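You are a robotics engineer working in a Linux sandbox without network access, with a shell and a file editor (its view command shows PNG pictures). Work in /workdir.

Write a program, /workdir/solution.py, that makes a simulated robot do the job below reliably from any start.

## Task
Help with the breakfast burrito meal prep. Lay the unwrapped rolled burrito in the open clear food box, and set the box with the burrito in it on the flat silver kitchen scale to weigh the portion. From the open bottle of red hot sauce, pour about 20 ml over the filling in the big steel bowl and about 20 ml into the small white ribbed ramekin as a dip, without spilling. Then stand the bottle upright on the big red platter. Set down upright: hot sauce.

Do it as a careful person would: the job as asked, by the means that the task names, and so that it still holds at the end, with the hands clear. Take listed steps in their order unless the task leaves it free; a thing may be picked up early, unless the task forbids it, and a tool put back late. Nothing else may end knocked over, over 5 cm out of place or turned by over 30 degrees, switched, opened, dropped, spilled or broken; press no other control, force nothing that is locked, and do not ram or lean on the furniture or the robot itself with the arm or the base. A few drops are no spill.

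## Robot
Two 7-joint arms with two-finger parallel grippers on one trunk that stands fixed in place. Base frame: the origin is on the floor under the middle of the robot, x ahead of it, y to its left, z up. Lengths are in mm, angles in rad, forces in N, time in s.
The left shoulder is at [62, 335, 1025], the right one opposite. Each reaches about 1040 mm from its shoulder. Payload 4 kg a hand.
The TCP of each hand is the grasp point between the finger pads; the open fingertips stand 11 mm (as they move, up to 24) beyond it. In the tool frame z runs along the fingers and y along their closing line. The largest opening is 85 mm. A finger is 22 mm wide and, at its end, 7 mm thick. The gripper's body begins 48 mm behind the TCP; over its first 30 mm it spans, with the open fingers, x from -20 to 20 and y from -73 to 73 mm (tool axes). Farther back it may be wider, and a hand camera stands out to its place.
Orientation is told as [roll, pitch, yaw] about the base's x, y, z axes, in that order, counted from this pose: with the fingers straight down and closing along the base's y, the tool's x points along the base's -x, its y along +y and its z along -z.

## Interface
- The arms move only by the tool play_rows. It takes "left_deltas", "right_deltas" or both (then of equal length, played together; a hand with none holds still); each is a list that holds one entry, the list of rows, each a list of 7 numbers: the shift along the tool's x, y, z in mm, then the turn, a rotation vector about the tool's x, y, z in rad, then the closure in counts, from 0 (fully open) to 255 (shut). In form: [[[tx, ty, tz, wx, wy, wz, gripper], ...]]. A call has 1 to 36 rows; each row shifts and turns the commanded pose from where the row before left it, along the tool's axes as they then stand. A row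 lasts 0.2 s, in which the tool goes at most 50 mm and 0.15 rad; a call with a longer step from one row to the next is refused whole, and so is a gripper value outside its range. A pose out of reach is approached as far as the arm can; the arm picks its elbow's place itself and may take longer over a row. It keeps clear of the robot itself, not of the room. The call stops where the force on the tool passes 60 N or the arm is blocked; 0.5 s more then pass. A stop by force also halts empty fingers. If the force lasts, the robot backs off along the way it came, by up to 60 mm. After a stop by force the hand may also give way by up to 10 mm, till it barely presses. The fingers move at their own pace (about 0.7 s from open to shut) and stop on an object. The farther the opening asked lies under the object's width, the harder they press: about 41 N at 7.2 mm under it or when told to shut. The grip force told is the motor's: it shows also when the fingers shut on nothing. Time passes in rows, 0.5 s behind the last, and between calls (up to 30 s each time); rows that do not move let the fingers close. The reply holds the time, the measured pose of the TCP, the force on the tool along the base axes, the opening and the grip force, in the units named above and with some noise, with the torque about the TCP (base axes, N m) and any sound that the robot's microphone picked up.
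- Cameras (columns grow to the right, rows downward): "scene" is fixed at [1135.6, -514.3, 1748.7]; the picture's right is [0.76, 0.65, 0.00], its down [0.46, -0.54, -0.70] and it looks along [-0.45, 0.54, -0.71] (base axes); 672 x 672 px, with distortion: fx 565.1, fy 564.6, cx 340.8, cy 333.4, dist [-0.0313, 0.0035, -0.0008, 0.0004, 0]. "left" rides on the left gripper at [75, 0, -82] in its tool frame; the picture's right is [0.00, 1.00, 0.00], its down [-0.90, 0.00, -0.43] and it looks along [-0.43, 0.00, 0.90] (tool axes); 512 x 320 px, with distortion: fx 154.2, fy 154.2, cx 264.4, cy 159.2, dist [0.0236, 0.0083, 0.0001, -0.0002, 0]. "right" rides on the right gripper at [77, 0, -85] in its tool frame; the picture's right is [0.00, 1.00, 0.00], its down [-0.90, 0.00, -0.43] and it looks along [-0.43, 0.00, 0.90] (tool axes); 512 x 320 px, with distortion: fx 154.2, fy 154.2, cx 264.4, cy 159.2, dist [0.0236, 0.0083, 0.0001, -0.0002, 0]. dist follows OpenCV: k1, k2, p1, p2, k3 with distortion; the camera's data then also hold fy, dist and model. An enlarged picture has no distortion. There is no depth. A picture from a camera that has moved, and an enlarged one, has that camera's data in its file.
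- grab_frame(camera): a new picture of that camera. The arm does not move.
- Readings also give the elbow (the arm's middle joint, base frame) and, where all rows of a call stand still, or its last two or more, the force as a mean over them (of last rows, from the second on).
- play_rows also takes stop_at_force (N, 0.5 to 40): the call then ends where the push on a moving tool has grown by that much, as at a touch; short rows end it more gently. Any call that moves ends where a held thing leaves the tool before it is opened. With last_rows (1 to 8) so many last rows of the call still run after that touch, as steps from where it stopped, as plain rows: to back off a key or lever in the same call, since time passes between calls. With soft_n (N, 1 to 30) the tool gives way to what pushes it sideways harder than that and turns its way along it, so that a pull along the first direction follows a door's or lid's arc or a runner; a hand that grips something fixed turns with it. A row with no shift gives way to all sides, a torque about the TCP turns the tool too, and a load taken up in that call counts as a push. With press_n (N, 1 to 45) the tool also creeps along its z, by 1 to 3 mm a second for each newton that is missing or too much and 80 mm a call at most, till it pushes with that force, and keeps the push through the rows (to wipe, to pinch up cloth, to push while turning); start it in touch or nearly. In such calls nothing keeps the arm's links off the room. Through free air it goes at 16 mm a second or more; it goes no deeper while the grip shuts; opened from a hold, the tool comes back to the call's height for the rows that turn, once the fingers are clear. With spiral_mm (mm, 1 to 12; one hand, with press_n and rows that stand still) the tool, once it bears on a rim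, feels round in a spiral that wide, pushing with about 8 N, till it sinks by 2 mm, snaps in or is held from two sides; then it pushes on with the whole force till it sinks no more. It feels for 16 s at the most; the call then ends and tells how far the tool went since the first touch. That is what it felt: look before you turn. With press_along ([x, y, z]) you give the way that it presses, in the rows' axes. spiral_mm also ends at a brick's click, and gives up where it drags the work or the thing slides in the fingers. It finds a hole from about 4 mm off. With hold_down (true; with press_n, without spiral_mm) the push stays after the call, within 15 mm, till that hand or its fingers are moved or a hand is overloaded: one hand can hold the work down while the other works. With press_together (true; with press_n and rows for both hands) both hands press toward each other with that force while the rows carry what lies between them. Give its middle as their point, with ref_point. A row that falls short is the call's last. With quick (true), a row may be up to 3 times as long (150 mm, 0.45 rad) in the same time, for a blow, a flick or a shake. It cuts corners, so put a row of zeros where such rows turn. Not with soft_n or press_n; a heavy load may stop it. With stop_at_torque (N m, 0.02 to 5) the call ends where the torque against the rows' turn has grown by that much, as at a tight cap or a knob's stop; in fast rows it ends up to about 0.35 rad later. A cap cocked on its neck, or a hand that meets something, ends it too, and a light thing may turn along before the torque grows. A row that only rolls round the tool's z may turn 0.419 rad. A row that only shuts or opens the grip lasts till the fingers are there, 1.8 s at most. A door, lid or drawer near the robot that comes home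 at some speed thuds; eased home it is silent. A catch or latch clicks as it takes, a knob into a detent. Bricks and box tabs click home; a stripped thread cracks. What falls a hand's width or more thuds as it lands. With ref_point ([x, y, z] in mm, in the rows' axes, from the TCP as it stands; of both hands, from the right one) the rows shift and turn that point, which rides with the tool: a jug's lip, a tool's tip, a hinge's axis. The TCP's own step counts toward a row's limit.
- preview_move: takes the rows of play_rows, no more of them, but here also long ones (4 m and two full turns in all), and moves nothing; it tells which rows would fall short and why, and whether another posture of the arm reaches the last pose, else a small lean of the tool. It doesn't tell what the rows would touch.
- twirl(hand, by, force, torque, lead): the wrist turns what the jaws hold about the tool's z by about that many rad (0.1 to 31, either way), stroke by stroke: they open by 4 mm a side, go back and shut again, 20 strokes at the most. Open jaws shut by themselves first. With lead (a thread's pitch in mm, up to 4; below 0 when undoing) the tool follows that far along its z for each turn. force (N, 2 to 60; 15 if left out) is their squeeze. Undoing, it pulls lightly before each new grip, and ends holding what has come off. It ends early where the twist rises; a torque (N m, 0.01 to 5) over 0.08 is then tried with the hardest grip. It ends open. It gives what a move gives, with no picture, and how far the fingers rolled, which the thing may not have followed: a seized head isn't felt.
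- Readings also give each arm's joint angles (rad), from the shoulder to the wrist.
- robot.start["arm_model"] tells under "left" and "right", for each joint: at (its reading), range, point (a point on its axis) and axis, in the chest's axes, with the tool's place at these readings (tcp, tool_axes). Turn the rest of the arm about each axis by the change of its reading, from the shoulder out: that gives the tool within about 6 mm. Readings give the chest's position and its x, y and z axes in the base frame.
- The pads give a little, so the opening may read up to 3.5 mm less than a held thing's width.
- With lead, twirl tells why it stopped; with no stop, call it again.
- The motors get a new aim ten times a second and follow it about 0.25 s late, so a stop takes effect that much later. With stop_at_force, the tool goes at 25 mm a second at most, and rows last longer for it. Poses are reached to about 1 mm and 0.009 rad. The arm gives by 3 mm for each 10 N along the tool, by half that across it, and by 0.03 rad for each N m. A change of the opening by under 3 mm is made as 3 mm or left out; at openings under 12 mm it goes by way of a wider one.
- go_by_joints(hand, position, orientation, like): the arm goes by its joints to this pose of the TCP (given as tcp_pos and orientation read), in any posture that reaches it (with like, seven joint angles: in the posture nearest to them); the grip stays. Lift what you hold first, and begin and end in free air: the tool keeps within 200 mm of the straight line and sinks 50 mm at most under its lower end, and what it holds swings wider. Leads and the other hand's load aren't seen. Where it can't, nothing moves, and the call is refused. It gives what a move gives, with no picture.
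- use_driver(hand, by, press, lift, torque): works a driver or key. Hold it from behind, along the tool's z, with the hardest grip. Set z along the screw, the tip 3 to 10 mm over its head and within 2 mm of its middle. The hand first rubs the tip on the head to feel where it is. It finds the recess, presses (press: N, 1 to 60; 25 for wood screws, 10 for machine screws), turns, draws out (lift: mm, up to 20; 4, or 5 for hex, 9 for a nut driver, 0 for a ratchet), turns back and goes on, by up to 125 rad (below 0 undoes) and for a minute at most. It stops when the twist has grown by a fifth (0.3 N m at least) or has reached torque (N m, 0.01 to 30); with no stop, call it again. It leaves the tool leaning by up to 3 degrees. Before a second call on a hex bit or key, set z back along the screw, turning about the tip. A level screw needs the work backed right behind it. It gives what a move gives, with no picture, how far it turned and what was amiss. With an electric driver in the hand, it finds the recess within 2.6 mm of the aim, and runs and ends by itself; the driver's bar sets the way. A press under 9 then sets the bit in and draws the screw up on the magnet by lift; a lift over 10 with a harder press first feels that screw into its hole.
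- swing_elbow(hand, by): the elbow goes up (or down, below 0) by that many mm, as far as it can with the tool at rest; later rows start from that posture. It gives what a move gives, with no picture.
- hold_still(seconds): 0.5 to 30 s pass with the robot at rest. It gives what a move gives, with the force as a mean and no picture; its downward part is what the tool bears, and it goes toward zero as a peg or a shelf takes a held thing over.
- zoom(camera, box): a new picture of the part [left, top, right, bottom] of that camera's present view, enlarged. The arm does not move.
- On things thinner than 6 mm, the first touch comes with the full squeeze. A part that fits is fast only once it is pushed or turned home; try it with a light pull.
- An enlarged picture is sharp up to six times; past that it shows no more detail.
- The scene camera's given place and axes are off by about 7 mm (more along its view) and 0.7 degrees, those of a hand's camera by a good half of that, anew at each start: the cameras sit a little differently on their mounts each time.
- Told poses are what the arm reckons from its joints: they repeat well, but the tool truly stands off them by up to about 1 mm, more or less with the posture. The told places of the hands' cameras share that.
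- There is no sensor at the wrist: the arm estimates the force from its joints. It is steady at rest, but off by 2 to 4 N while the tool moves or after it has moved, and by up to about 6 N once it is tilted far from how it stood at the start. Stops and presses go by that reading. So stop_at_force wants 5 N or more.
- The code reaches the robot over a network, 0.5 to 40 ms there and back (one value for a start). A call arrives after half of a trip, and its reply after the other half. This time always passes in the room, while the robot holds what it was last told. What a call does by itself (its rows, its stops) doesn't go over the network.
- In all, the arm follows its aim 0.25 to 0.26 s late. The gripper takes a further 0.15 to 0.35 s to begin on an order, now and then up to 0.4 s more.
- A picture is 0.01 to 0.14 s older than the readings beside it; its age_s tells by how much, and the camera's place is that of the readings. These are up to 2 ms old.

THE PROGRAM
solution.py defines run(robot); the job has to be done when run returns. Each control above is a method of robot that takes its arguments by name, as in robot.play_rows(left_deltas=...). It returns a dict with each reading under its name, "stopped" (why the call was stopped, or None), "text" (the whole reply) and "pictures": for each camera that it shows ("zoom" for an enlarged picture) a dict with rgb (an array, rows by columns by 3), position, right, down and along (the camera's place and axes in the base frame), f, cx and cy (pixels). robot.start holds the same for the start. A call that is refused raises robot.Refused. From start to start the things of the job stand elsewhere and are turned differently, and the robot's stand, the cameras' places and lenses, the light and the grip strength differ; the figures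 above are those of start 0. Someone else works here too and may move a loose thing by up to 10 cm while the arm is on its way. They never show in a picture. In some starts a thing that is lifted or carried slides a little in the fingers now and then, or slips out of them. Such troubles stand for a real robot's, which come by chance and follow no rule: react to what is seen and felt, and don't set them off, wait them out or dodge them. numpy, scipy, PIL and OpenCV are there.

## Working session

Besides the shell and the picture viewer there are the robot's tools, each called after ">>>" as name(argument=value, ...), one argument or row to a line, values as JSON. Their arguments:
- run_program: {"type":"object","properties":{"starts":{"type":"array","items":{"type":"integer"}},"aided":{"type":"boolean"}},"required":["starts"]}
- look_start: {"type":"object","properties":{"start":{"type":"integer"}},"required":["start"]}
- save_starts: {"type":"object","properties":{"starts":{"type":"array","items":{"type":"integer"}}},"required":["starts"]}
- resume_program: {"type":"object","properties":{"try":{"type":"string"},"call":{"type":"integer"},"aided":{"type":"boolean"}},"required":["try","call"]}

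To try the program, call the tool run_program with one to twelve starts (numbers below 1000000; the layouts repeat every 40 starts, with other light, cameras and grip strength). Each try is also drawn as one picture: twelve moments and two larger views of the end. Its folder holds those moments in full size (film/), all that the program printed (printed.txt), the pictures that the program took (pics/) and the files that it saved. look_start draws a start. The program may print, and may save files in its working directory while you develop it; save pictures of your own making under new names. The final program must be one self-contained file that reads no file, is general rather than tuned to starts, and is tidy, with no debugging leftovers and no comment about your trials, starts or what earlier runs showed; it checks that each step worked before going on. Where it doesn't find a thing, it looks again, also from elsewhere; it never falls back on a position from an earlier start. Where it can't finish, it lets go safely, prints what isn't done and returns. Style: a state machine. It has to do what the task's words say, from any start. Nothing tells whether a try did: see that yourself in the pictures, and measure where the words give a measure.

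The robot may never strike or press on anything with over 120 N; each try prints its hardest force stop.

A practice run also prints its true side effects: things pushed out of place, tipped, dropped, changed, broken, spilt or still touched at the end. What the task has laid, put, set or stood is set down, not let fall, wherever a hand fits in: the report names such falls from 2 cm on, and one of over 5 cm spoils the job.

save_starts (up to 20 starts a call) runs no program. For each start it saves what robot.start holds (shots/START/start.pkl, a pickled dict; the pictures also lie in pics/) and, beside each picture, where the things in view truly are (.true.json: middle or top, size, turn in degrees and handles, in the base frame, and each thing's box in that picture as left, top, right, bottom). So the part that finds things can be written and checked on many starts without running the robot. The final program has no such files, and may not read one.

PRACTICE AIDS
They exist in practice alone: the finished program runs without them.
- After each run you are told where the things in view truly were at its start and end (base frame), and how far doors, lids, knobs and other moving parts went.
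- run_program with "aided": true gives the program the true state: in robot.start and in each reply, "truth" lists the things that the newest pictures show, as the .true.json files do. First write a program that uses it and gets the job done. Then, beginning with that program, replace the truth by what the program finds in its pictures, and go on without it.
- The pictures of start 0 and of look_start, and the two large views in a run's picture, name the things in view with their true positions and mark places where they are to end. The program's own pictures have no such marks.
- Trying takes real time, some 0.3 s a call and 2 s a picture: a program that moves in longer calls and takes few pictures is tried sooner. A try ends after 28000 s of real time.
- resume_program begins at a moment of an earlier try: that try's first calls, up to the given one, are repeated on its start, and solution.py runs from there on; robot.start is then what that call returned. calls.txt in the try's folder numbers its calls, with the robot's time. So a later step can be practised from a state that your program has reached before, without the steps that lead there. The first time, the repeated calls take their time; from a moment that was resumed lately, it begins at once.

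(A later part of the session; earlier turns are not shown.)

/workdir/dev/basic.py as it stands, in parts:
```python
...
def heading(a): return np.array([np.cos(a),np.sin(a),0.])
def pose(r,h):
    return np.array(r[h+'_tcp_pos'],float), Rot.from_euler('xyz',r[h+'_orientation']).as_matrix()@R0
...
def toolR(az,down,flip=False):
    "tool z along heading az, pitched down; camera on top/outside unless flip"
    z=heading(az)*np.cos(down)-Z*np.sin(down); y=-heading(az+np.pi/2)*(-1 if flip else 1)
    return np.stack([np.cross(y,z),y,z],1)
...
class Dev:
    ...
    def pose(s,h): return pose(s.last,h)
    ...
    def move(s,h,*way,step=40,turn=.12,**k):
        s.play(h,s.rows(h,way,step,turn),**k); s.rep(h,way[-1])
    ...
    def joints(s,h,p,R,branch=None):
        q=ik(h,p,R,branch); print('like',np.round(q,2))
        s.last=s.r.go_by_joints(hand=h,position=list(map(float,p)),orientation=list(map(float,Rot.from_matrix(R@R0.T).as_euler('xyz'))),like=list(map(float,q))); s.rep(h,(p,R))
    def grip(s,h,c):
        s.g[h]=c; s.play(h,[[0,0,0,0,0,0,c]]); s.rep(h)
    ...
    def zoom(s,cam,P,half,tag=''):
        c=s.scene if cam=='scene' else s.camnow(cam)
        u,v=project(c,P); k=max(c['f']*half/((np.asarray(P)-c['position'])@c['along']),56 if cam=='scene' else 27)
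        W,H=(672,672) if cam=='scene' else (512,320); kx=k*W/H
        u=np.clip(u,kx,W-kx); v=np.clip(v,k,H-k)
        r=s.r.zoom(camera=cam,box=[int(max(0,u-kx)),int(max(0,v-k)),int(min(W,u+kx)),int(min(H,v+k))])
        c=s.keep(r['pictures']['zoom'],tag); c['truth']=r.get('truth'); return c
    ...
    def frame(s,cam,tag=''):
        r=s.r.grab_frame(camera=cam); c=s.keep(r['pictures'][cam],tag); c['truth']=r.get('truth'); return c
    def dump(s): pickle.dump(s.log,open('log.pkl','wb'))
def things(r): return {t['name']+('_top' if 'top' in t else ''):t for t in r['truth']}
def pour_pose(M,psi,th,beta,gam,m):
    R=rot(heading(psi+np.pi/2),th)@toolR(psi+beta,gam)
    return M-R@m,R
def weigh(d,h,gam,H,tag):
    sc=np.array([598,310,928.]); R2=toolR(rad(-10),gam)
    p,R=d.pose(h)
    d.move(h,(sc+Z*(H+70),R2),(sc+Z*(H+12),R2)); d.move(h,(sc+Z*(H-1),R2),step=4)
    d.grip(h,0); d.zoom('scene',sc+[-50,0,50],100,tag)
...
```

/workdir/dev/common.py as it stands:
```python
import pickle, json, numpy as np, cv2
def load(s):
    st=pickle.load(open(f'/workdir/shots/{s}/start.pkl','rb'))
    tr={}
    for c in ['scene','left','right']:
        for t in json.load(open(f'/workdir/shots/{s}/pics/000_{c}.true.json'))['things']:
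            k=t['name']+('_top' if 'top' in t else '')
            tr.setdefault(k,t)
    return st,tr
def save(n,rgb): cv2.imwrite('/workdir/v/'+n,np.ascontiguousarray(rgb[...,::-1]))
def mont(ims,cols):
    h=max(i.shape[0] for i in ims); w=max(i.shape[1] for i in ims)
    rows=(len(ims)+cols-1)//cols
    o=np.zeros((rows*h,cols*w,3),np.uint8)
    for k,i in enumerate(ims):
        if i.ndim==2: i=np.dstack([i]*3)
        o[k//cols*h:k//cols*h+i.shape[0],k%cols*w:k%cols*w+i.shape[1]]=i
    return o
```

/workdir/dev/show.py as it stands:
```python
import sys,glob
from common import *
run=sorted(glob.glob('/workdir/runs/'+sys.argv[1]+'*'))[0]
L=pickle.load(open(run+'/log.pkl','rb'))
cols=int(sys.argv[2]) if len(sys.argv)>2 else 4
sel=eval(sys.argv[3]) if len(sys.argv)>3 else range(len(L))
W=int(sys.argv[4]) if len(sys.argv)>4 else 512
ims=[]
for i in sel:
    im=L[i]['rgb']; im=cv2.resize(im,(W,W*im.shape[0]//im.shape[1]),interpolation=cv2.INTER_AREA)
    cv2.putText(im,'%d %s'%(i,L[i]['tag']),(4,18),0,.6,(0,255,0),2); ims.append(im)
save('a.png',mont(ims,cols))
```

```bash
cd /workdir/dev; head -16 ../runs/005_start0/printed.txt; python3 show.py 005 4 "range(1,25,2)" 500; cp ../v/a.png ../v/b.png; python3 show.py 005 4 "range(2,25,2)" 480
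```

```text
t44.0 left [ 596.  310. 1003.] err [-0.5  0.   0. ] [ 0.   -0.    0.11] q [-0.16  0.49 -0.03  2.5   0.32 -1.16 -0.03] F [-0.5, -1.1, -3.4] w 84.8 0.0 []
t45.8 left [ 596.1  309.9 1003. ]  q [-0.16  0.49 -0.03  2.5   0.32 -1.16 -0.03] F [-0.4, -0.5, -3.0] w 44.2 40.5 []
t47.1 left [ 596.3  309.9 1017.5] err [ 0.3 -0.1 -0.5] [-0.33 -0.23 -0.02] q [-0.17  0.44 -0.04  2.49  0.33 -1.1  -0.06] F [0.2, 0.4, -6.2] w 44.2 40.4 []
STOP stopped in row 4 (left hand): the held thing left the tool; the commanded pose is now the measured one
t48.3 left [ 596.1  310.5 1071.4] err [ 0.1  0.5 -1.6] [ 0.01  0.23 -0.05] q [-0.19  0.24 -0.06  2.42  0.39 -0.84 -0.17] F [1.4, 1.3, -3.9] w 34.9 5.4 []
t49.8 left [ 596.   310.2 1071.9]  q [-0.19  0.24 -0.06  2.42  0.39 -0.84 -0.17] F [-0.1, 1.9, -5.6] w 85.1 0.0 []
t51.1 left [ 595.5  311.  1002.2] err [-0.5  1.  -0.8] [0.01 0.12 0.  ] q [-0.17  0.49 -0.04  2.5   0.32 -1.15 -0.03] F [0.2, 1.2, -3.5] w 85.1 0.0 []
t53.0 left [ 595.6  311.1 1002.2]  q [-0.17  0.49 -0.04  2.5   0.32 -1.15 -0.03] F [-0.5, 1.1, -3.1] w 44.5 40.5 []
t54.3 left [ 596.5  309.6 1018.1] err [ 0.5 -0.4  0.1] [ 0.03  0.23 -0.11] q [-0.17  0.43 -0.04  2.49  0.32 -1.08 -0.06] F [-0.5, 0.6, -7.0] w 44.5 40.7 []
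t55.7 left [ 595.2  309.6 1074.6] err [-0.8 -0.4  1.6] [-0.   -0.52  0.33] q [-0.18  0.24 -0.06  2.43  0.36 -0.86 -0.15] F [0.3, 2.1, -5.8] w 44.5 40.0 []
t59.0 left [ 875.3  177.4 1052.6] err [ 0.  -0.1 -2.4] [ 0.1   0.39 -0.18] q [ 0.18  0.75 -0.02  1.5  -0.03 -0.41  0.04] F [-1.3, -0.9, -5.5] w 44.5 40.3 []
t62.7 left [ 843.   266.  1037.5] err [-0.3  0.6  0.1] [-0.04 -0.15  0.35] q [0.65 0.79 0.73 1.33 0.14 0.3  0.34] F [0.6, 1.8, -4.3] w 44.5 40.4 []
t64.2 left [ 843.1  264.4 1037.6] err [-0.2 -1.   0.2] [-0.16 -0.17 -0.13] q [0.64 0.79 0.72 1.33 0.14 0.29 0.35] F [0.0, 1.8, -4.1] w 44.5 39.5 []
t64.9 left [ 844.3  265.4 1036.4] err [ 1. -0. -1.] [-0.07 -0.11 -0.13] q [0.64 0.79 0.72 1.33 0.14 0.29 0.35] F [-0.6, 2.1, -5.8] w 44.5 39.8 []
t66.9 left [ 839.3  272.4 1027.7] err [-1.3 -0.5  0.4] [0.27 0.04 0.08] q [0.7  0.85 0.8  1.29 0.21 0.39 0.37] F [0.6, 0.8, -4.5] w 44.5 40.0 []
t67.6 left [ 840.7  274.1 1027.3] err [0.1 1.2 0. ] [0.27 0.04 0.08] q [0.69 0.85 0.79 1.28 0.21 0.39 0.37] F [-0.6, 1.9, -5.7] w 44.5 39.7 []
```

View /workdir/v/b.png

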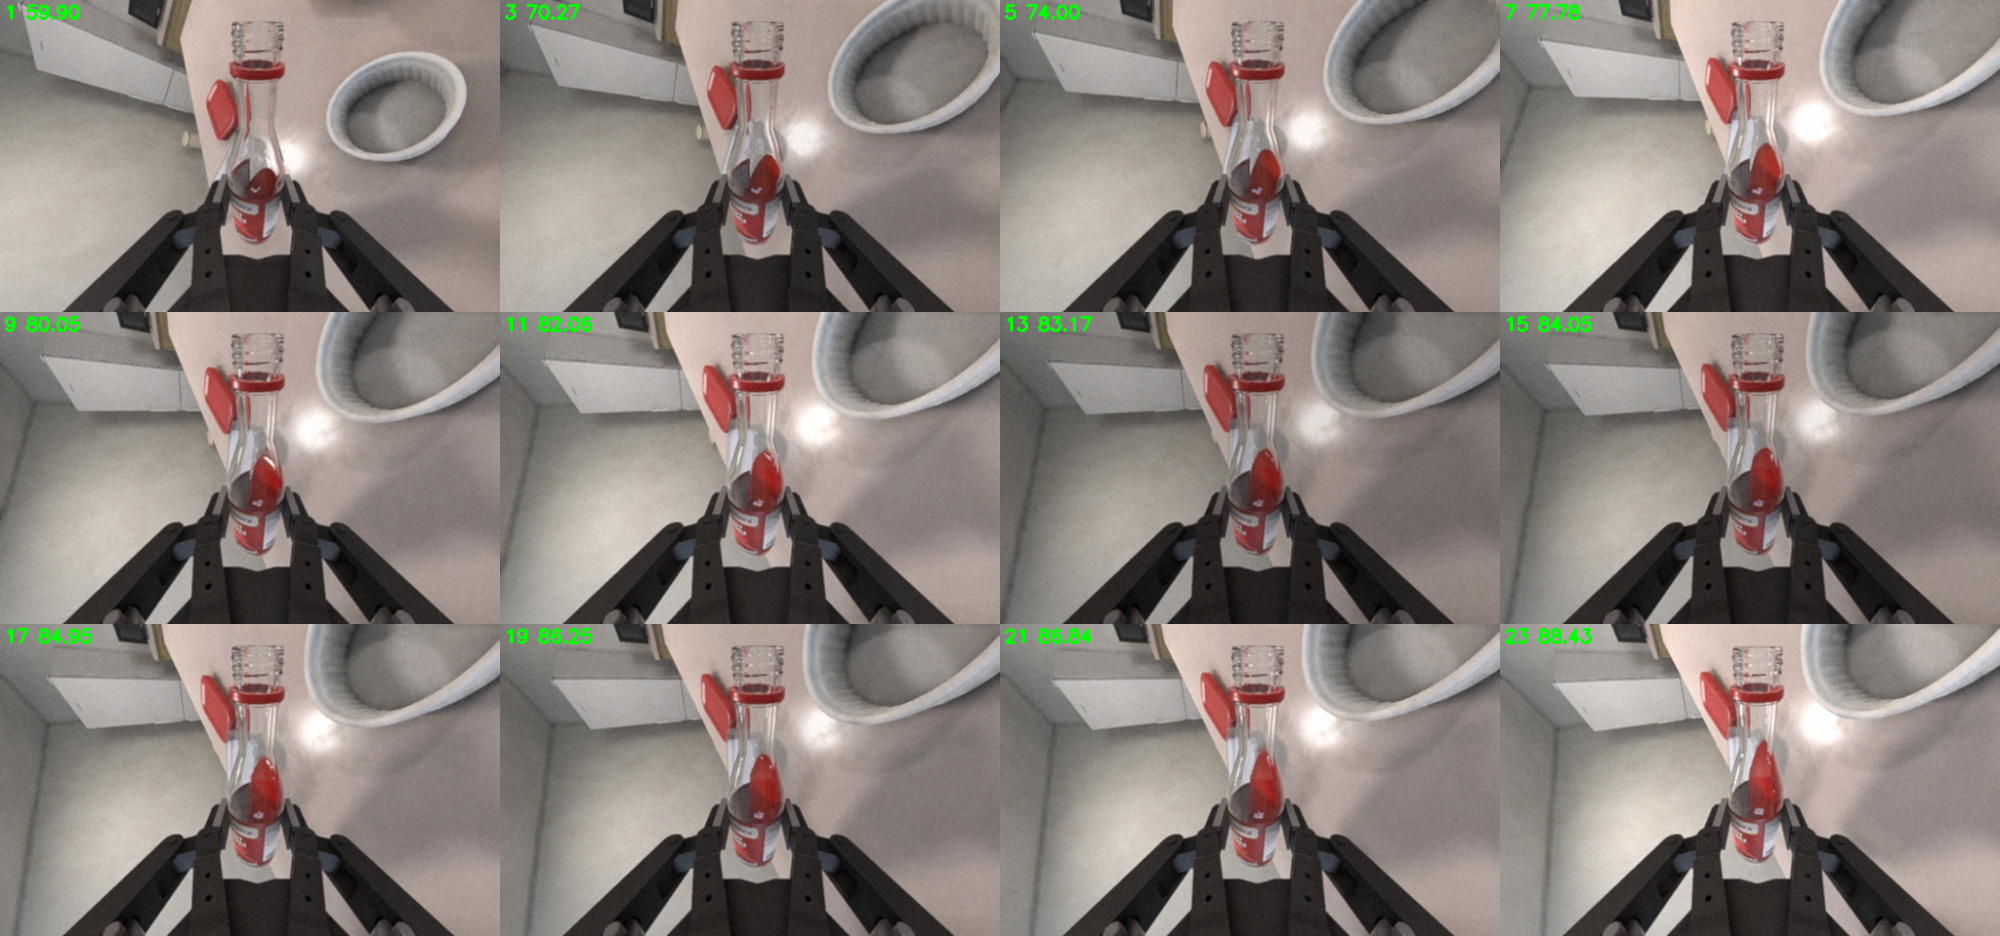

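View /workdir/v/a.png

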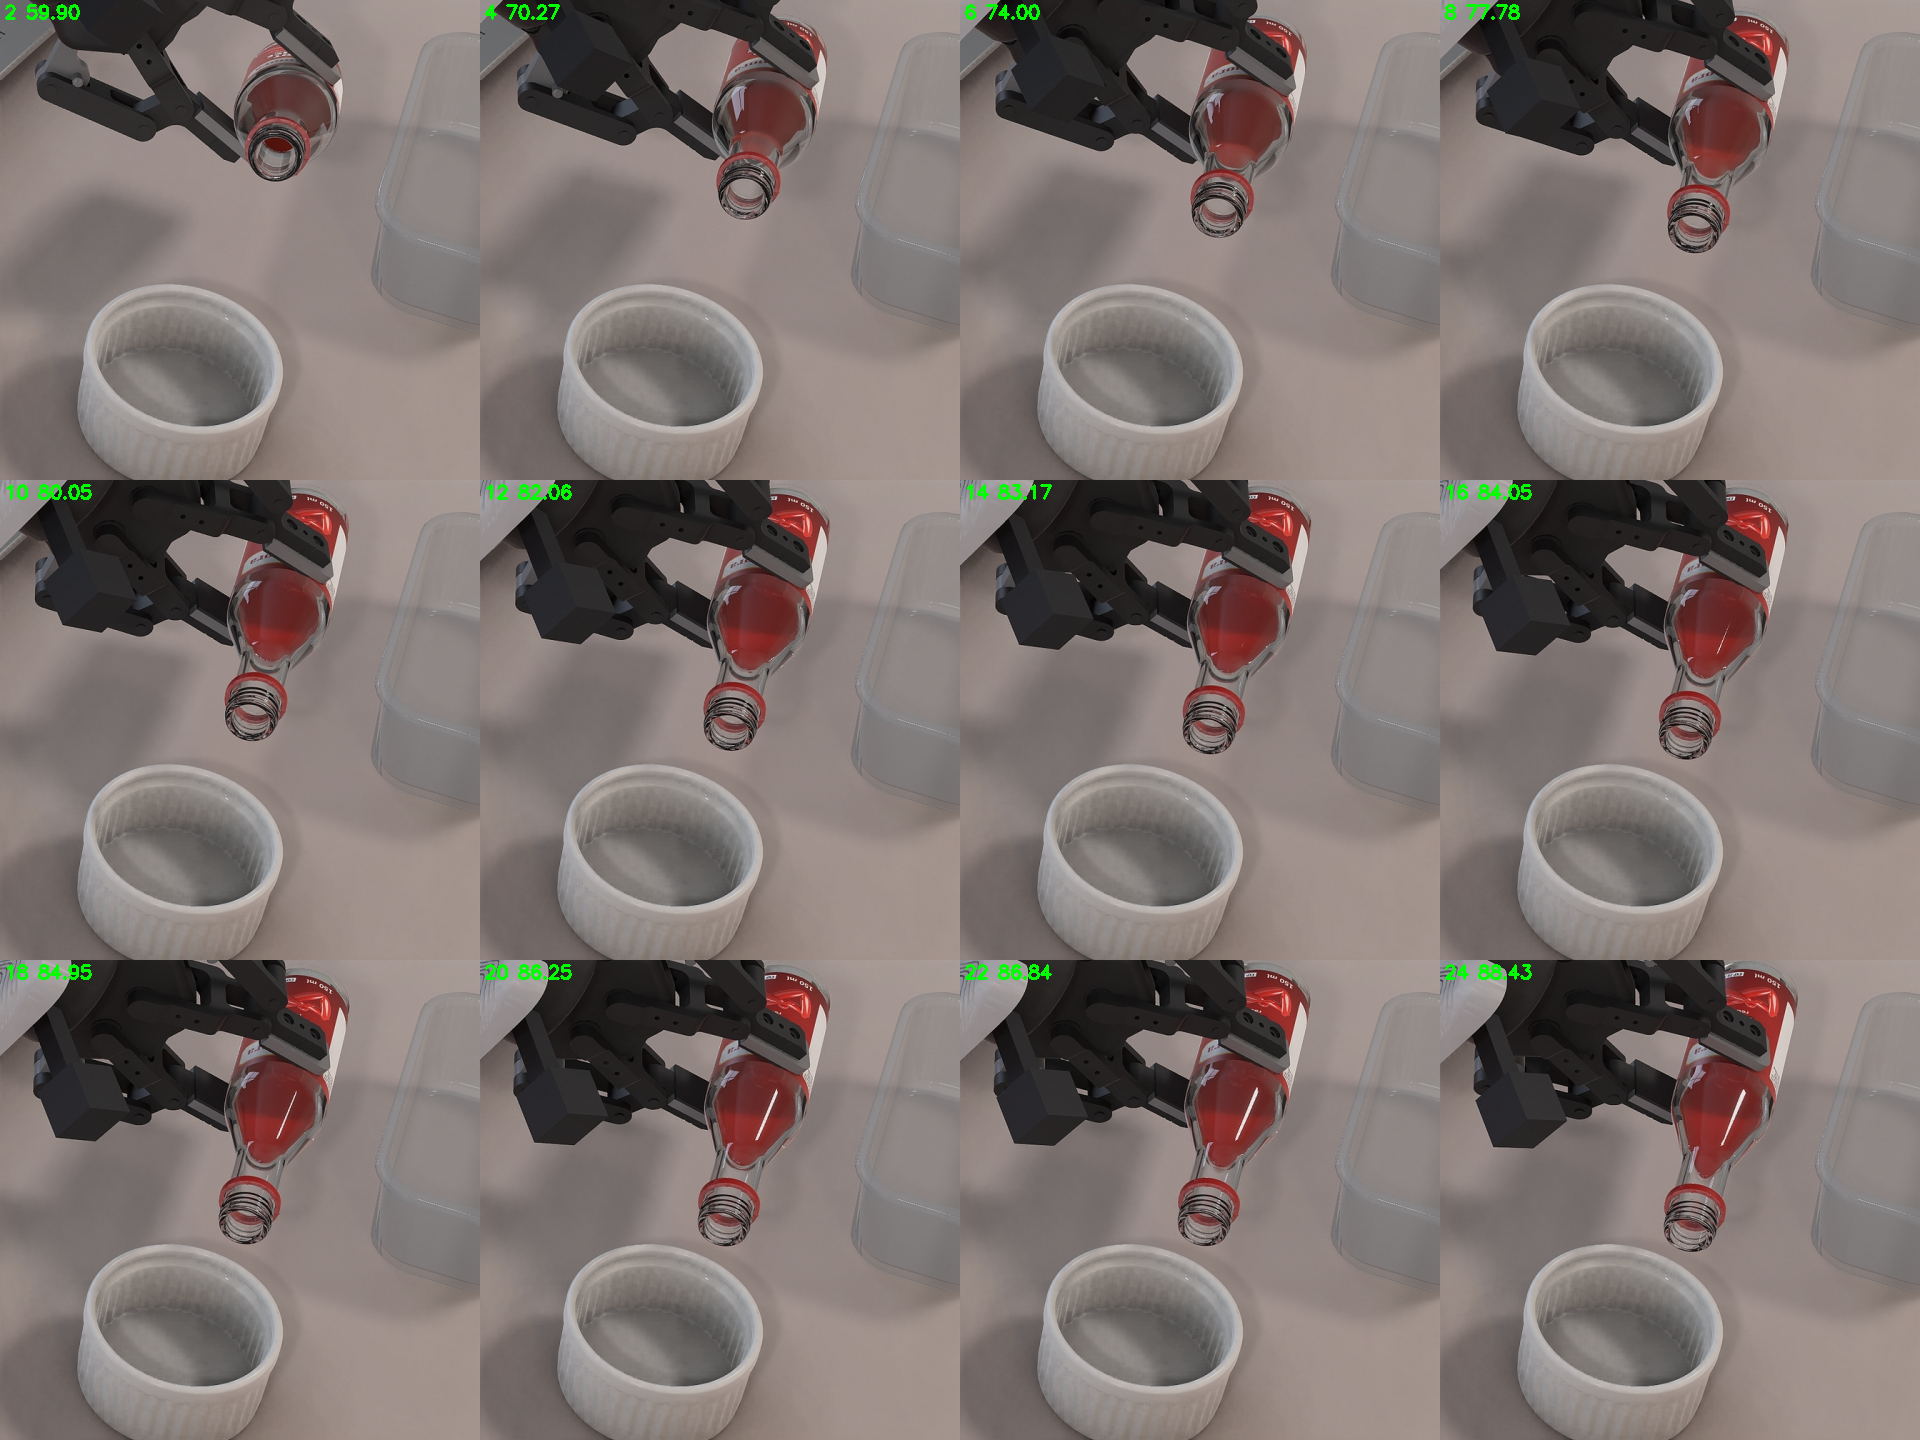

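```bash
cd /workdir; tail -3 runs/005_start0/calls.txt; cat dev/basic.py > solution.py; cat >> solution.py <<'E'
def run(robot):
    d=Dev(robot); h='left'; d.g[h]=255; d.scene=robot.grab_frame(camera='scene')['pictures']['scene']; d.last=robot.hold_still(seconds=.5)
    gam=rad(15); H=75
    m=toolR(0,gam).T@(Z*(183-H))
    ram=np.array([878,170,910.]); psi=rad(-70); beta=rad(60)
    def P(th):
        t=rad(th); z=max(105,183*np.cos(t)+23*np.sin(t)+70)
        return pour_pose(ram-heading(psi)*8+Z*z,psi,t,beta,gam,m)
    for th in [89,90,91,92,92,92,93,93,93,94,94,94]:
        d.move(h,P(th),turn=.04); d.last=robot.hold_still(seconds=.5)
        p,R=d.pose(h); tt=deg(np.arccos((R@m)[2]/np.linalg.norm(m)))
        d.zoom(h,p+R@m*.8,55,'%.2f t%.1f'%(tt,d.last['time'])); d.zoom('scene',ram+Z*60,80,'%.2f'%tt)
    d.move(h,*[P(t) for t in range(90,-1,-10)],turn=.08)
    d.zoom('scene',ram+Z*20,60,'after')
    weigh(d,h,gam,H,'w')
    d.dump()
E
```

```text
76 87.0 s play_rows
77 87.0 s zoom
78 87.0 s zoom
```

>>> resume_program(
  try="005_start0",
  call=76,
  aided=true,
)

```text
start 0: the program ran to its end; ended at 124 s after 56 calls; force stops 0; side effects: hot sauce tipped; spilled 8 ml or g; hot sauce was dropped, not set down; something was spilt; picture: runs/006_start0/film.png
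truly, at the start (base frame, mm): rolled burrito middle [716.0, 72.0, 932.0]; food box top [925.0, 377.0, 914.0], turned -73.0 degrees; food box middle [925.0, 377.0, 940.0], turned -73.0 degrees; kitchen scale pan top [598.0, 310.0, 928.0], turned -90.0 degrees; hot sauce bottle middle [721.0, -271.0, 1001.0], turned -163.0 degrees; steel mixing bowl middle [954.0, -157.0, 963.0], turned 180.0 degrees; ramekin middle [878.0, 170.0, 933.0], turned -174.0 degrees; red platter top [614.0, -19.0, 914.0], turned 180.0 degrees; kitchen scale tare button middle [494.0, 255.0, 929.0], slid to -0.0 (shut 0.0, open 2.0); lid middle [550.0, -280.0, 919.0], turned 180.0 degrees; red platter middle [614.0, 1.0, 922.0], turned 180.0 degrees; kitchen scale middle [580.0, 310.0, 919.0], turned -90.0 degrees
truly, at the end (base frame, mm): rolled burrito middle [716.0, 72.0, 932.0]; food box top [925.0, 377.0, 914.0], turned -73.0 degrees; food box middle [925.0, 377.0, 940.0], turned -73.0 degrees; kitchen scale pan top [598.0, 310.0, 928.0], turned -90.0 degrees; hot sauce bottle middle [693.0, 306.0, 950.0], turned -91.0 degrees; steel mixing bowl middle [954.0, -157.0, 963.0], turned 180.0 degrees; ramekin middle [878.0, 170.0, 933.0], turned -174.0 degrees; red platter top [614.0, -19.0, 914.0], turned 180.0 degrees; kitchen scale middle [580.0, 310.0, 919.0], turned -90.0 degrees; kitchen scale tare button middle [494.0, 255.0, 929.0], slid to -0.0 (shut 0.0, open 2.0); red platter middle [614.0, 1.0, 922.0], turned 180.0 degrees; freezer bag middle [622.0, -505.0, 927.0]; wrapped burrito middle [658.0, -461.0, 953.0]
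truly, parts that move: kitchen scale tare button slides from 0 (shut) to 2 (open) mm: -0 at the start, -0 to -0 on the way, -0 at the end
t89.3 left [ 838.2  279.6 1012.5] err [-0.1  0.6 -0.6] [ 0.2  -0.07 -0.16] q [0.75 0.98 0.88 1.2  0.34 0.55 0.42] F [2.1, 2.9, -3.6] w 0.0 29.3 []
t91.5 left [ 838.4  278.8 1014.9] err [ 0.1 -0.2 -0.1] [-0.1   0.07  0.37] q [0.75 0.98 0.87 1.17 0.34 0.58 0.43] F [0.2, 1.5, -3.1] w 0.0 29.1 []
t93.8 left [ 838.   278.3 1016.5] err [-0.3 -0.7 -0.4] [ 0.27 -0.29 -0.25] q [0.76 0.98 0.89 1.18 0.35 0.57 0.43] F [0.7, 0.6, -3.0] w 0.0 29.5 []
t96.1 left [ 838.2  279.2 1018.4] err [-0.1  0.3 -0.4] [ 0.17 -0.02  0.27] q [0.75 0.99 0.88 1.16 0.35 0.6  0.44] F [0.2, 3.1, -3.2] w 0.0 29.5 []
t97.9 left [ 838.4  279.1 1019.3] err [0.1 0.2 0.5] [-0.21  0.34 -0.28] q [0.75 0.98 0.87 1.16 0.35 0.6  0.46] F [1.9, 3.1, -4.2] w 0.0 29.7 []
t99.7 left [ 838.1  278.1 1018.3] err [-0.2 -0.8 -0.5] [ 0.04 -0.04  0.16] q [0.76 0.99 0.88 1.16 0.35 0.6  0.44] F [1.4, 0.9, -2.4] w 0.0 29.8 []
t101.8 left [ 838.7  278.7 1020.5] err [ 0.3 -0.2 -0.2] [-0.17 -0.44 -0.32] q [0.76 0.99 0.89 1.16 0.36 0.59 0.44] F [2.6, 1.5, -4.0] w 0.0 29.6 []
t103.8 left [ 838.2  279.1 1021.1] err [-0.2  0.2  0.4] [0.23 0.29 0.15] q [0.75 0.99 0.88 1.14 0.36 0.62 0.46] F [-0.5, 4.0, -5.3] w 0.0 29.1 []
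t105.6 left [ 838.1  278.9 1020.6] err [-0.3  0.  -0.1] [-0.13  0.12  0.16] q [0.75 0.99 0.88 1.15 0.36 0.61 0.45] F [0.2, 3.8, -4.9] w 0.0 29.3 []
t107.8 left [ 838.5  278.9 1022.5] err [ 0.1  0.1 -0. ] [-0.22 -0.06 -0.3 ] q [0.75 0.99 0.88 1.15 0.37 0.61 0.46] F [1.0, 2.5, -1.7] w 0.0 29.7 []
t109.6 left [ 837.9  279.  1022.2] err [-0.5  0.2 -0.3] [ 0.27 -0.08  0.04] q [0.76 1.   0.89 1.15 0.37 0.62 0.46] F [1.3, 1.6, -3.5] w 0.0 29.8 []
t111.4 left [ 839.5  278.9 1022.3] err [ 1.1  0.1 -0.2] [ 0.18 -0.14  0.04] q [0.76 1.   0.88 1.14 0.37 0.62 0.46] F [2.1, 1.4, -3.0] w 0.0 29.6 []
t117.6 left [ 874.4  177.8 1055.3] err [-0.9  0.3  0.3] [0.12 0.09 0.27] q [ 0.18  0.75 -0.02  1.51 -0.06 -0.42  0.06] F [1.2, 2.1, -2.8] w 0.0 29.0 []
t120.5 left [ 598.5  310.5 1014.8] err [ 0.5  0.5 -0.2] [ 0.16 -0.03 -0.2 ] q [-0.21  0.46 -0.08  2.48  0.32 -1.11 -0.03] F [0.2, 0.2, -3.1] w 0.0 29.4 []
t122.3 left [ 597.9  309.7 1001.3] err [-0.1 -0.3 -0.7] [ 0.12  0.09 -0.25] q [-0.2   0.51 -0.08  2.5   0.31 -1.16 -0.  ] F [1.4, 1.9, -3.3] w 0.0 29.4 []
t123.8 left [ 597.5  309.4 1001.3]  q [-0.2   0.51 -0.08  2.5   0.3  -1.17 -0.01] F [0.0, 0.3, -3.4] w 85.1 0.1 []
```

View /workdir/runs/006_start0/film.png

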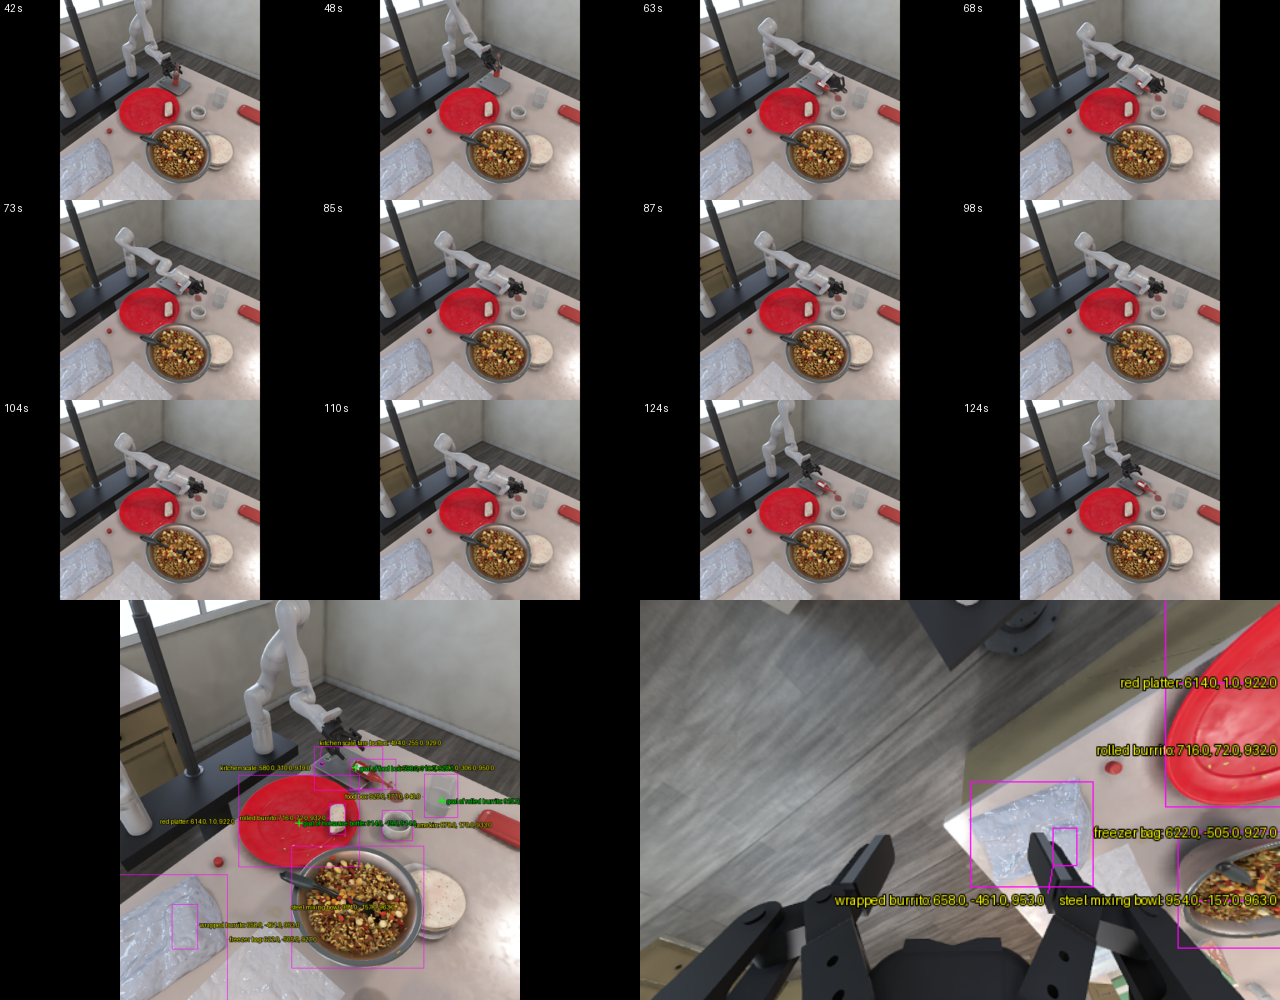

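```bash
cd /workdir; head -34 runs/005_start0/calls.txt | tr '\n' ';'; echo; head -34 runs/006_start0/calls.txt | tr '\n' ';'
```

```text
1 16.7 s go_by_joints;2 24.2 s go_by_joints;3 25.8 s play_rows;4 25.8 s grab_frame;5 27.7 s play_rows;6 28.4 s play_rows;7 30.4 s play_rows;8 30.5 s grab_frame;9 31.9 s play_rows;10 36.0 s play_rows;11 37.3 s play_rows;12 38.8 s play_rows;13 40.6 s play_rows;14 42.1 s hold_still;15 42.1 s zoom;16 42.2 s grab_frame;17 42.2 s grab_frame;18 43.2 s hold_still;19 44.0 s play_rows;20 45.8 s play_rows;21 47.1 s play_rows;22 48.3 s play_rows;23 49.8 s play_rows;24 51.1 s play_rows;25 53.0 s play_rows;26 54.3 s play_rows;27 55.7 s play_rows;28 59.0 s play_rows;29 59.0 s grab_frame;30 62.7 s play_rows;31 64.2 s play_rows;32 64.9 s play_rows;33 64.9 s zoom;34 64.9 s zoom;
1 16.7 s go_by_joints;2 24.2 s go_by_joints;3 25.8 s play_rows;4 25.8 s grab_frame;5 27.7 s play_rows;6 28.4 s play_rows;7 30.4 s play_rows;8 30.5 s grab_frame;9 31.9 s play_rows;10 36.0 s play_rows;11 37.3 s play_rows;12 38.8 s play_rows;13 40.6 s play_rows;14 42.1 s hold_still;15 42.1 s zoom;16 42.2 s grab_frame;17 42.2 s grab_frame;18 43.2 s hold_still;19 44.0 s play_rows;20 45.8 s play_rows;21 47.1 s play_rows;22 48.4 s play_rows;23 49.9 s play_rows;24 51.3 s play_rows;25 53.0 s play_rows;26 54.3 s play_rows;27 55.6 s play_rows;28 58.9 s play_rows;29 58.9 s grab_frame;30 62.6 s play_rows;31 63.5 s play_rows;32 65.0 s play_rows;33 65.0 s zoom;34 65.0 s zoom;
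```

```bash
cd /workdir; cat >> dev/basic.py <<'E'
def truth(d,name):
    r=d.r.grab_frame(camera='scene'); return things(r)[name]
def take_bottle(d,h,az,gam,H):
    R=toolR(az,gam)
    b=np.array(truth(d,'hot sauce bottle')['centre']); g=b+Z*(H-91.5)
    d.joints(h,g-R[:,2]*110+Z*120,R)
    for k in range(4):
        b=np.array(truth(d,'hot sauce bottle')['centre']); g=b+Z*(H-91.5)
        d.move(h,(g-R[:,2]*70,R),(g,R),step=25)
        d.grip(h,255); p,Rr=d.pose(h); d.move(h,(p+Z*60,R),step=8)
        if not d.last['stopped'] and d.last[h+'_width']>42: return Rr.T@(b+Z*91.5-p), Rr.T@Z
        d.grip(h,0); p,_=d.pose(h); d.move(h,(p-R[:,2]*70,R))
def ramekin_to_scale(d,T):
    h='left'; ram=np.array(T['ramekin']['centre']); sc=np.array(T['kitchen scale pan_top']['top'])
    az=np.arctan2(ram[1]-330,ram[0]-60); R=toolR(az,rad(55))
    d.g[h]=130
    for k in range(3):
        ram=np.array(truth(d,'ramekin')['centre'])
        g=ram+heading(az+np.pi/2)*41+Z*12
        if k==0: d.joints(h,g+Z*100,R)
        d.move(h,(g+Z*50,R),(g,R),step=20); d.grip(h,255); d.move(h,(g+Z*60,R),step=10)
        if not d.last['stopped'] and d.last[h+'_width']>2: break
        d.grip(h,130)
    t=sc+(g-ram)+Z*23
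    d.move(h,(t+Z*45,R)); d.move(h,(t+Z*1,R),step=8); d.grip(h,130); d.move(h,(t+Z*100,R))
    return sc
E
cat dev/basic.py > solution.py; cat >> solution.py <<'E'
def run(robot):
    d=Dev(robot); T=things(robot.start)
    sc=ramekin_to_scale(d,T)
    d.move('left',(np.array([450,560,1200.]),toolR(0,rad(70))))
    h='right'; gam=rad(15); H=75
    m,ax=take_bottle(d,h,rad(10),gam,H); print(m,ax)
    b=np.array(truth(d,'hot sauce bottle')['centre']); d.zoom('scene',b,100,'bottle')
    ram=np.array(truth(d,'ramekin')['centre']); ram[2]=928
    psi=rad(-10); beta=rad(60)
    def P(th):
        t=rad(th); z=max(100,183*np.cos(t)+23*np.sin(t)+70)
        return pour_pose(ram-heading(psi)*8+Z*z,psi,t,beta,gam,m)
    d.move(h,P(0)); d.frame(h,'0')
    d.move(h,*[P(t) for t in range(10,81,10)],turn=.08)
    for th in [80,82,84,85,86,87,88,89,90,91,92,93,94,95,96,97,98,100]:
        d.move(h,P(th),turn=.04)
        for k in range(3):
            p,R=d.pose(h); tt=deg(np.arccos((R@ax)[2]))
            d.zoom('scene',ram+Z*30+[-45,0,0],100,'%.2f t%.1f'%(tt,d.last['time']))
            if k==0: d.zoom(h,p+R@m*.9,35,'%.2f t%.1f'%(tt,d.last['time']))
            if k<2: d.last=robot.hold_still(seconds=1)
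    d.move(h,*[P(t) for t in range(90,-1,-10)],turn=.08)
    d.zoom('scene',ram+Z*30+[-45,0,0],100,'end');d.zoom('scene',ram+Z*20,50,'end')
    d.dump()
E
```

```text
(no output)
```

>>> run_program(
  starts=[1],
  aided=true,
)

```text
start 1: the program ran to its end; ended at 139 s after 156 calls; force stops 0; side effects: ramekin was pushed out of place; hot sauce is still touched; picture: runs/007_start1/film.png
truly, at the start (base frame, mm): rolled burrito middle [716.0, 122.0, 932.0]; food box top [987.0, 320.0, 914.0], turned 3.0 degrees; food box middle [987.0, 320.0, 940.0], turned 3.0 degrees; kitchen scale pan top [598.0, 360.0, 928.0], turned -90.0 degrees; hot sauce bottle middle [657.0, -224.0, 1001.0], turned 126.0 degrees; steel mixing bowl middle [954.0, -107.0, 963.0], turned 180.0 degrees; ramekin middle [875.0, 168.0, 933.0], turned 5.0 degrees; red platter top [614.0, 31.0, 914.0], turned 180.0 degrees; kitchen scale tare button middle [494.0, 305.0, 929.0], slid to -0.0 (shut 0.0, open 2.0); lid middle [550.0, -230.0, 919.0], turned 180.0 degrees; red platter middle [614.0, 51.0, 922.0], turned 180.0 degrees; kitchen scale middle [580.0, 360.0, 919.0], turned -90.0 degrees
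truly, at the end (base frame, mm): rolled burrito middle [716.0, 122.0, 932.0]; food box top [987.0, 320.0, 914.0], turned 3.0 degrees; food box middle [987.0, 320.0, 940.0], turned 3.0 degrees; kitchen scale pan top [598.0, 360.0, 928.0], turned -90.0 degrees; hot sauce bottle middle [594.0, 363.0, 1090.0], turned 162.0 degrees; steel mixing bowl middle [954.0, -107.0, 963.0], turned 180.0 degrees; ramekin middle [603.0, 362.0, 951.0], turned 12.0 degrees; red platter top [614.0, 31.0, 914.0], turned 180.0 degrees; kitchen scale middle [580.0, 360.0, 919.0], turned -90.0 degrees; kitchen scale tare button middle [494.0, 305.0, 929.0], slid to -0.0 (shut 0.0, open 2.0); red platter middle [614.0, 51.0, 922.0], turned 180.0 degrees; island right drawer middle [730.0, 422.0, 752.0], slid to 0.0 (shut 0.0, open 360.0)
truly, parts that move: kitchen scale tare button slides from 0 (shut) to 2 (open) mm: -0 at the start, -0 to -0 on the way, -0 at the end; island right drawer slides from 0 (shut) to 360 (open) mm: 0 at the start, 0 to 0 on the way, 0 at the end
 489.4  382.5 1027. ] err [ 0.2 -0.  -0.2] [-0.15  0.24  0.4 ] q [ 0.67  0.94 -0.27  0.95 -0.87  0.73 -0.21] F [-0.9, -1.1, 1.7] w 45.2 43.0 []
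t75.4 right [ 489.   382.1 1026.3] err [-0.  -0.5  0.4] [ 0.04 -0.04 -0.2 ] q [ 0.66  0.94 -0.28  0.96 -0.88  0.71 -0.21] F [-0.7, -1.8, 1.5] w 45.2 43.0 []
t79.7 right [ 489.1  382.7 1024.7] err [0.2 0.1 0.1] [-0.24 -0.11 -0.19] q [ 0.66  0.95 -0.28  0.95 -0.88  0.73 -0.22] F [-1.5, -1.6, 1.5] w 45.2 43.2 []
t83.9 right [ 488.9  382.7 1023.8] err [ 0.1  0.1 -0.2] [ 0.11 -0.1   0.16] q [ 0.65  0.96 -0.29  0.94 -0.89  0.74 -0.22] F [-1.5, -1.7, 1.8] w 45.2 43.0 []
t88.2 right [ 488.5  382.8 1026. ] err [-0.3  0.2  0.1] [-0.03  0.36  0.26] q [ 0.65  0.97 -0.29  0.92 -0.89  0.76 -0.24] F [-1.0, -1.5, 1.4] w 45.2 42.9 []
t92.0 right [ 488.   382.9 1027.8] err [-0.7  0.3  0.1] [ 0.06 -0.21  0.11] q [ 0.65  0.97 -0.29  0.92 -0.89  0.77 -0.25] F [-1.1, -1.9, 0.9] w 45.2 42.6 []
t96.3 right [ 489.7  382.5 1030.2] err [ 0.9 -0.1  0.6] [ 0.33  0.09 -0.13] q [ 0.65  0.97 -0.3   0.92 -0.9   0.78 -0.26] F [-1.2, -1.4, 1.2] w 45.2 43.2 []
t100.5 right [ 488.2  383.4 1031.6] err [-0.6  0.8  0.1] [-0.1  -0.28 -0.1 ] q [ 0.65  0.97 -0.29  0.91 -0.9   0.79 -0.28] F [-1.1, -1.5, 0.6] w 45.2 42.9 []
t104.8 right [ 489.1  382.3 1033.7] err [ 0.2 -0.3  0.3] [-0.13  0.12 -0.14] q [ 0.65  0.98 -0.29  0.89 -0.9   0.81 -0.3 ] F [-0.7, -1.4, 0.6] w 45.2 42.7 []
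t109.0 right [ 489.4  382.2 1034.6] err [ 0.4 -0.4 -0.7] [ 0.06 -0.16  0.36] q [ 0.64  0.99 -0.3   0.87 -0.9   0.83 -0.3 ] F [-0.9, -1.5, 0.8] w 45.2 42.8 []
t113.3 right [ 489.5  382.4 1037.5] err [ 0.4 -0.1  0.3] [ 0.02  0.36 -0.09] q [ 0.64  0.99 -0.3   0.87 -0.91  0.84 -0.33] F [-0.1, -1.9, 1.1] w 45.2 42.8 []
t117.5 right [ 489.3  382.8 1039.7] err [0.  0.3 0.7] [ 0.04 -0.15 -0.14] q [ 0.64  0.99 -0.3   0.86 -0.91  0.84 -0.33] F [-0.7, -2.0, 1.0] w 45.2 42.5 []
t121.8 right [ 488.7  381.9 1040.3] err [-0.8 -0.6 -0.6] [ 0.02  0.13 -0.08] q [ 0.63  1.   -0.3   0.86 -0.92  0.86 -0.35] F [-0.3, -2.2, 1.3] w 45.2 42.3 []
t126.0 right [ 490.4  382.3 1042. ] err [ 0.7 -0.1 -0.8] [-0.02 -0.33 -0.01] q [ 0.63  1.   -0.3   0.84 -0.92  0.87 -0.36] F [-0.8, -1.1, 1.2] w 45.2 43.1 []
t130.5 right [ 490.4  382.9 1047.2] err [0.1 0.6 0.7] [-0.19  0.24  0.3 ] q [ 0.63  1.02 -0.3   0.8  -0.92  0.91 -0.4 ] F [-1.5, -0.6, 1.3] w 45.2 41.7 []
t138.9 right [ 595.   363.9 1073.2] err [-0.4  0.1  0.3] [ 0.07 -0.1  -0.  ] q [ 0.89  0.82 -0.09  1.28 -0.31 -0.29  0.34] F [-1.6, -0.5, -0.2] w 44.9 41.0 []
```

```bash
cd /workdir/dev; head -22 ../runs/007_start1/printed.txt | cut -c1-170; python3 show.py 007 3 "[0,30,46,62,74,75]" 600; cp ../v/a.png ../v/b.png;  python3 show.py 007 4 "range(27,74,4)" 500
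```

```text
like [ 0.13  0.95  0.    0.54 -0.04  1.05  0.07]
t8.2 left [ 883.1  208.7 1044.7] err [ 0.1  0.5 -0.3] [ 0.21  0.07 -0.18] q [ 0.13  0.95 -0.    0.53 -0.04  1.05  0.08] F [-1.3, -0.9, -0.1] w 85.1 0.0 []
t10.1 left [883.3 207.4 945.1] err [ 0.3 -0.8  0.1] [-0.15 -0.27  0.26] q [ 0.13  0.97 -0.01  0.82 -0.04  0.74  0.08] F [-0.4, -1.2, 1.7] w 42.2 0.1 []
t11.9 left [883.3 207.4 945.3]  q [ 0.13  0.97 -0.01  0.82 -0.04  0.74  0.08] F [-0.4, -1.0, 1.7] w 0.0 36.2 []
t14.1 left [ 883.   208.5 1006. ] err [0.  0.3 1. ] [-0.23  0.04 -0.01] q [ 0.13  0.94 -0.01  0.67 -0.04  0.92  0.08] F [0.1, -0.4, -0.6] w 0.0 36.0 []
t15.4 left [ 883.  208. 1005.]  q [ 0.13  0.94 -0.01  0.67 -0.04  0.92  0.08] F [0.3, -0.8, 0.0] w 41.9 0.1 []
t17.7 left [895.4 137.3 944.3] err [-0.6  0.1 -0.7] [-0.21  0.15 -0.01] q [ 0.24  1.06  0.03  0.61 -0.02  0.86 -0.03] F [1.1, -1.4, 0.9] w 41.9 0.0 []
t19.2 left [895.5 136.1 947.3]  q [ 0.24  1.07  0.03  0.59 -0.02  0.88 -0.03] F [0.6, -2.3, 2.2] w 10.6 44.9 []
t21.4 left [ 896.2  138.  1002.5] err [ 0.2  0.8 -2.5] [ 0.48  0.01 -0.15] q [ 0.24  1.06  0.04  0.42 -0.01  1.05 -0.03] F [0.0, -1.3, -2.1] w 9.9 45.1 []
t24.3 left [ 604.7  399.4 1007.2] err [-1.3 -0.8 -0.8] [ 0.14 -0.27 -0.06] q [-0.56  0.31 -0.36  1.84 -0.31  0.46  0.68] F [0.4, -1.0, -1.2] w 9.9 44.8 []
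t26.4 left [606.7 400.6 966.2] err [0.7 0.4 2.2] [-0.55  0.1   0.33] q [-0.58  0.39 -0.39  1.9  -0.33  0.35  0.72] F [-0.8, 0.5, 2.3] w 9.9 44.2 []
t28.6 left [606.5 400.5 965.8]  q [-0.58  0.39 -0.39  1.89 -0.34  0.35  0.72] F [-0.2, 0.2, 0.1] w 41.9 0.2 []
t30.1 left [ 604.5  398.7 1061.7] err [-1.5 -1.5 -1.3] [ 0.88 -0.6  -0.07] q [-0.53  0.24 -0.33  1.74 -0.27  0.62  0.61] F [0.2, 0.2, -1.1] w 41.9 0.1 []
t32.5 left [ 451.   560.4 1200.3] err [1.  0.4 0.3] [-0.11  0.29  0.05] q [-0.78  0.14 -0.12  1.27 -0.19  1.46  0.65] F [-0.5, -1.3, -0.2] w 41.9 0.0 []
like [ 0.18 -0.02  0.    2.43 -0.01 -0.57  0.  ]
t40.3 right [ 552.2 -242.9 1132.7] err [-0.2 -0.4 -0.3] [-0.03 -0.01  0.18] q [ 0.21 -0.03  0.04  2.43  0.02 -0.57 -0.02] F [1.1, 2.4, 1.1] w 85.1 0.0 []
t43.1 right [ 657.8 -223.7  984.4] err [ 0.8  0.3 -0.1] [-0.11  0.04 -0.27] q [ 0.18  0.6   0.01  2.32 -0.   -1.08 -0.  ] F [-0.7, 0.5, 2.1] w 85.1 0.0 []
t45.1 right [ 657.3 -224.   984.4]  q [ 0.18  0.6   0.01  2.32 -0.   -1.08 -0.  ] F [-1.0, 1.0, 2.8] w 45.2 43.7 []
t47.6 right [ 657.  -224.  1044.1] err [-0.3  0.  -0.3] [-0.12  0.09 -0.27] q [ 0.18  0.42  0.    2.28 -0.01 -0.86  0.  ] F [0.0, 0.9, -0.9] w 45.2 43.1 []
[104.283   0.005 -28.472] [ 0.965  0.001 -0.261]
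t52.4 right [ 592.8  363.5 1075.2] err [-2.6 -0.3  2.3] [ 0.13 -0.03  0.22] q [ 0.88  0.82 -0.11  1.29 -0.32 -0.3   0.37] F [0.3, -0.6, -0.2] w 45.2 42.8 []
t57.6 right [ 489.9  382.8 1032.7] err [-0.5  0.5 -0.7] [ 0.14 -0.21 -0.06] q [ 0.69  0.91 -0.26  0.99 -0.85  0.66 -0.16] F [-0.3, -0.9, 0.8] w 45.2 43.1 []
```

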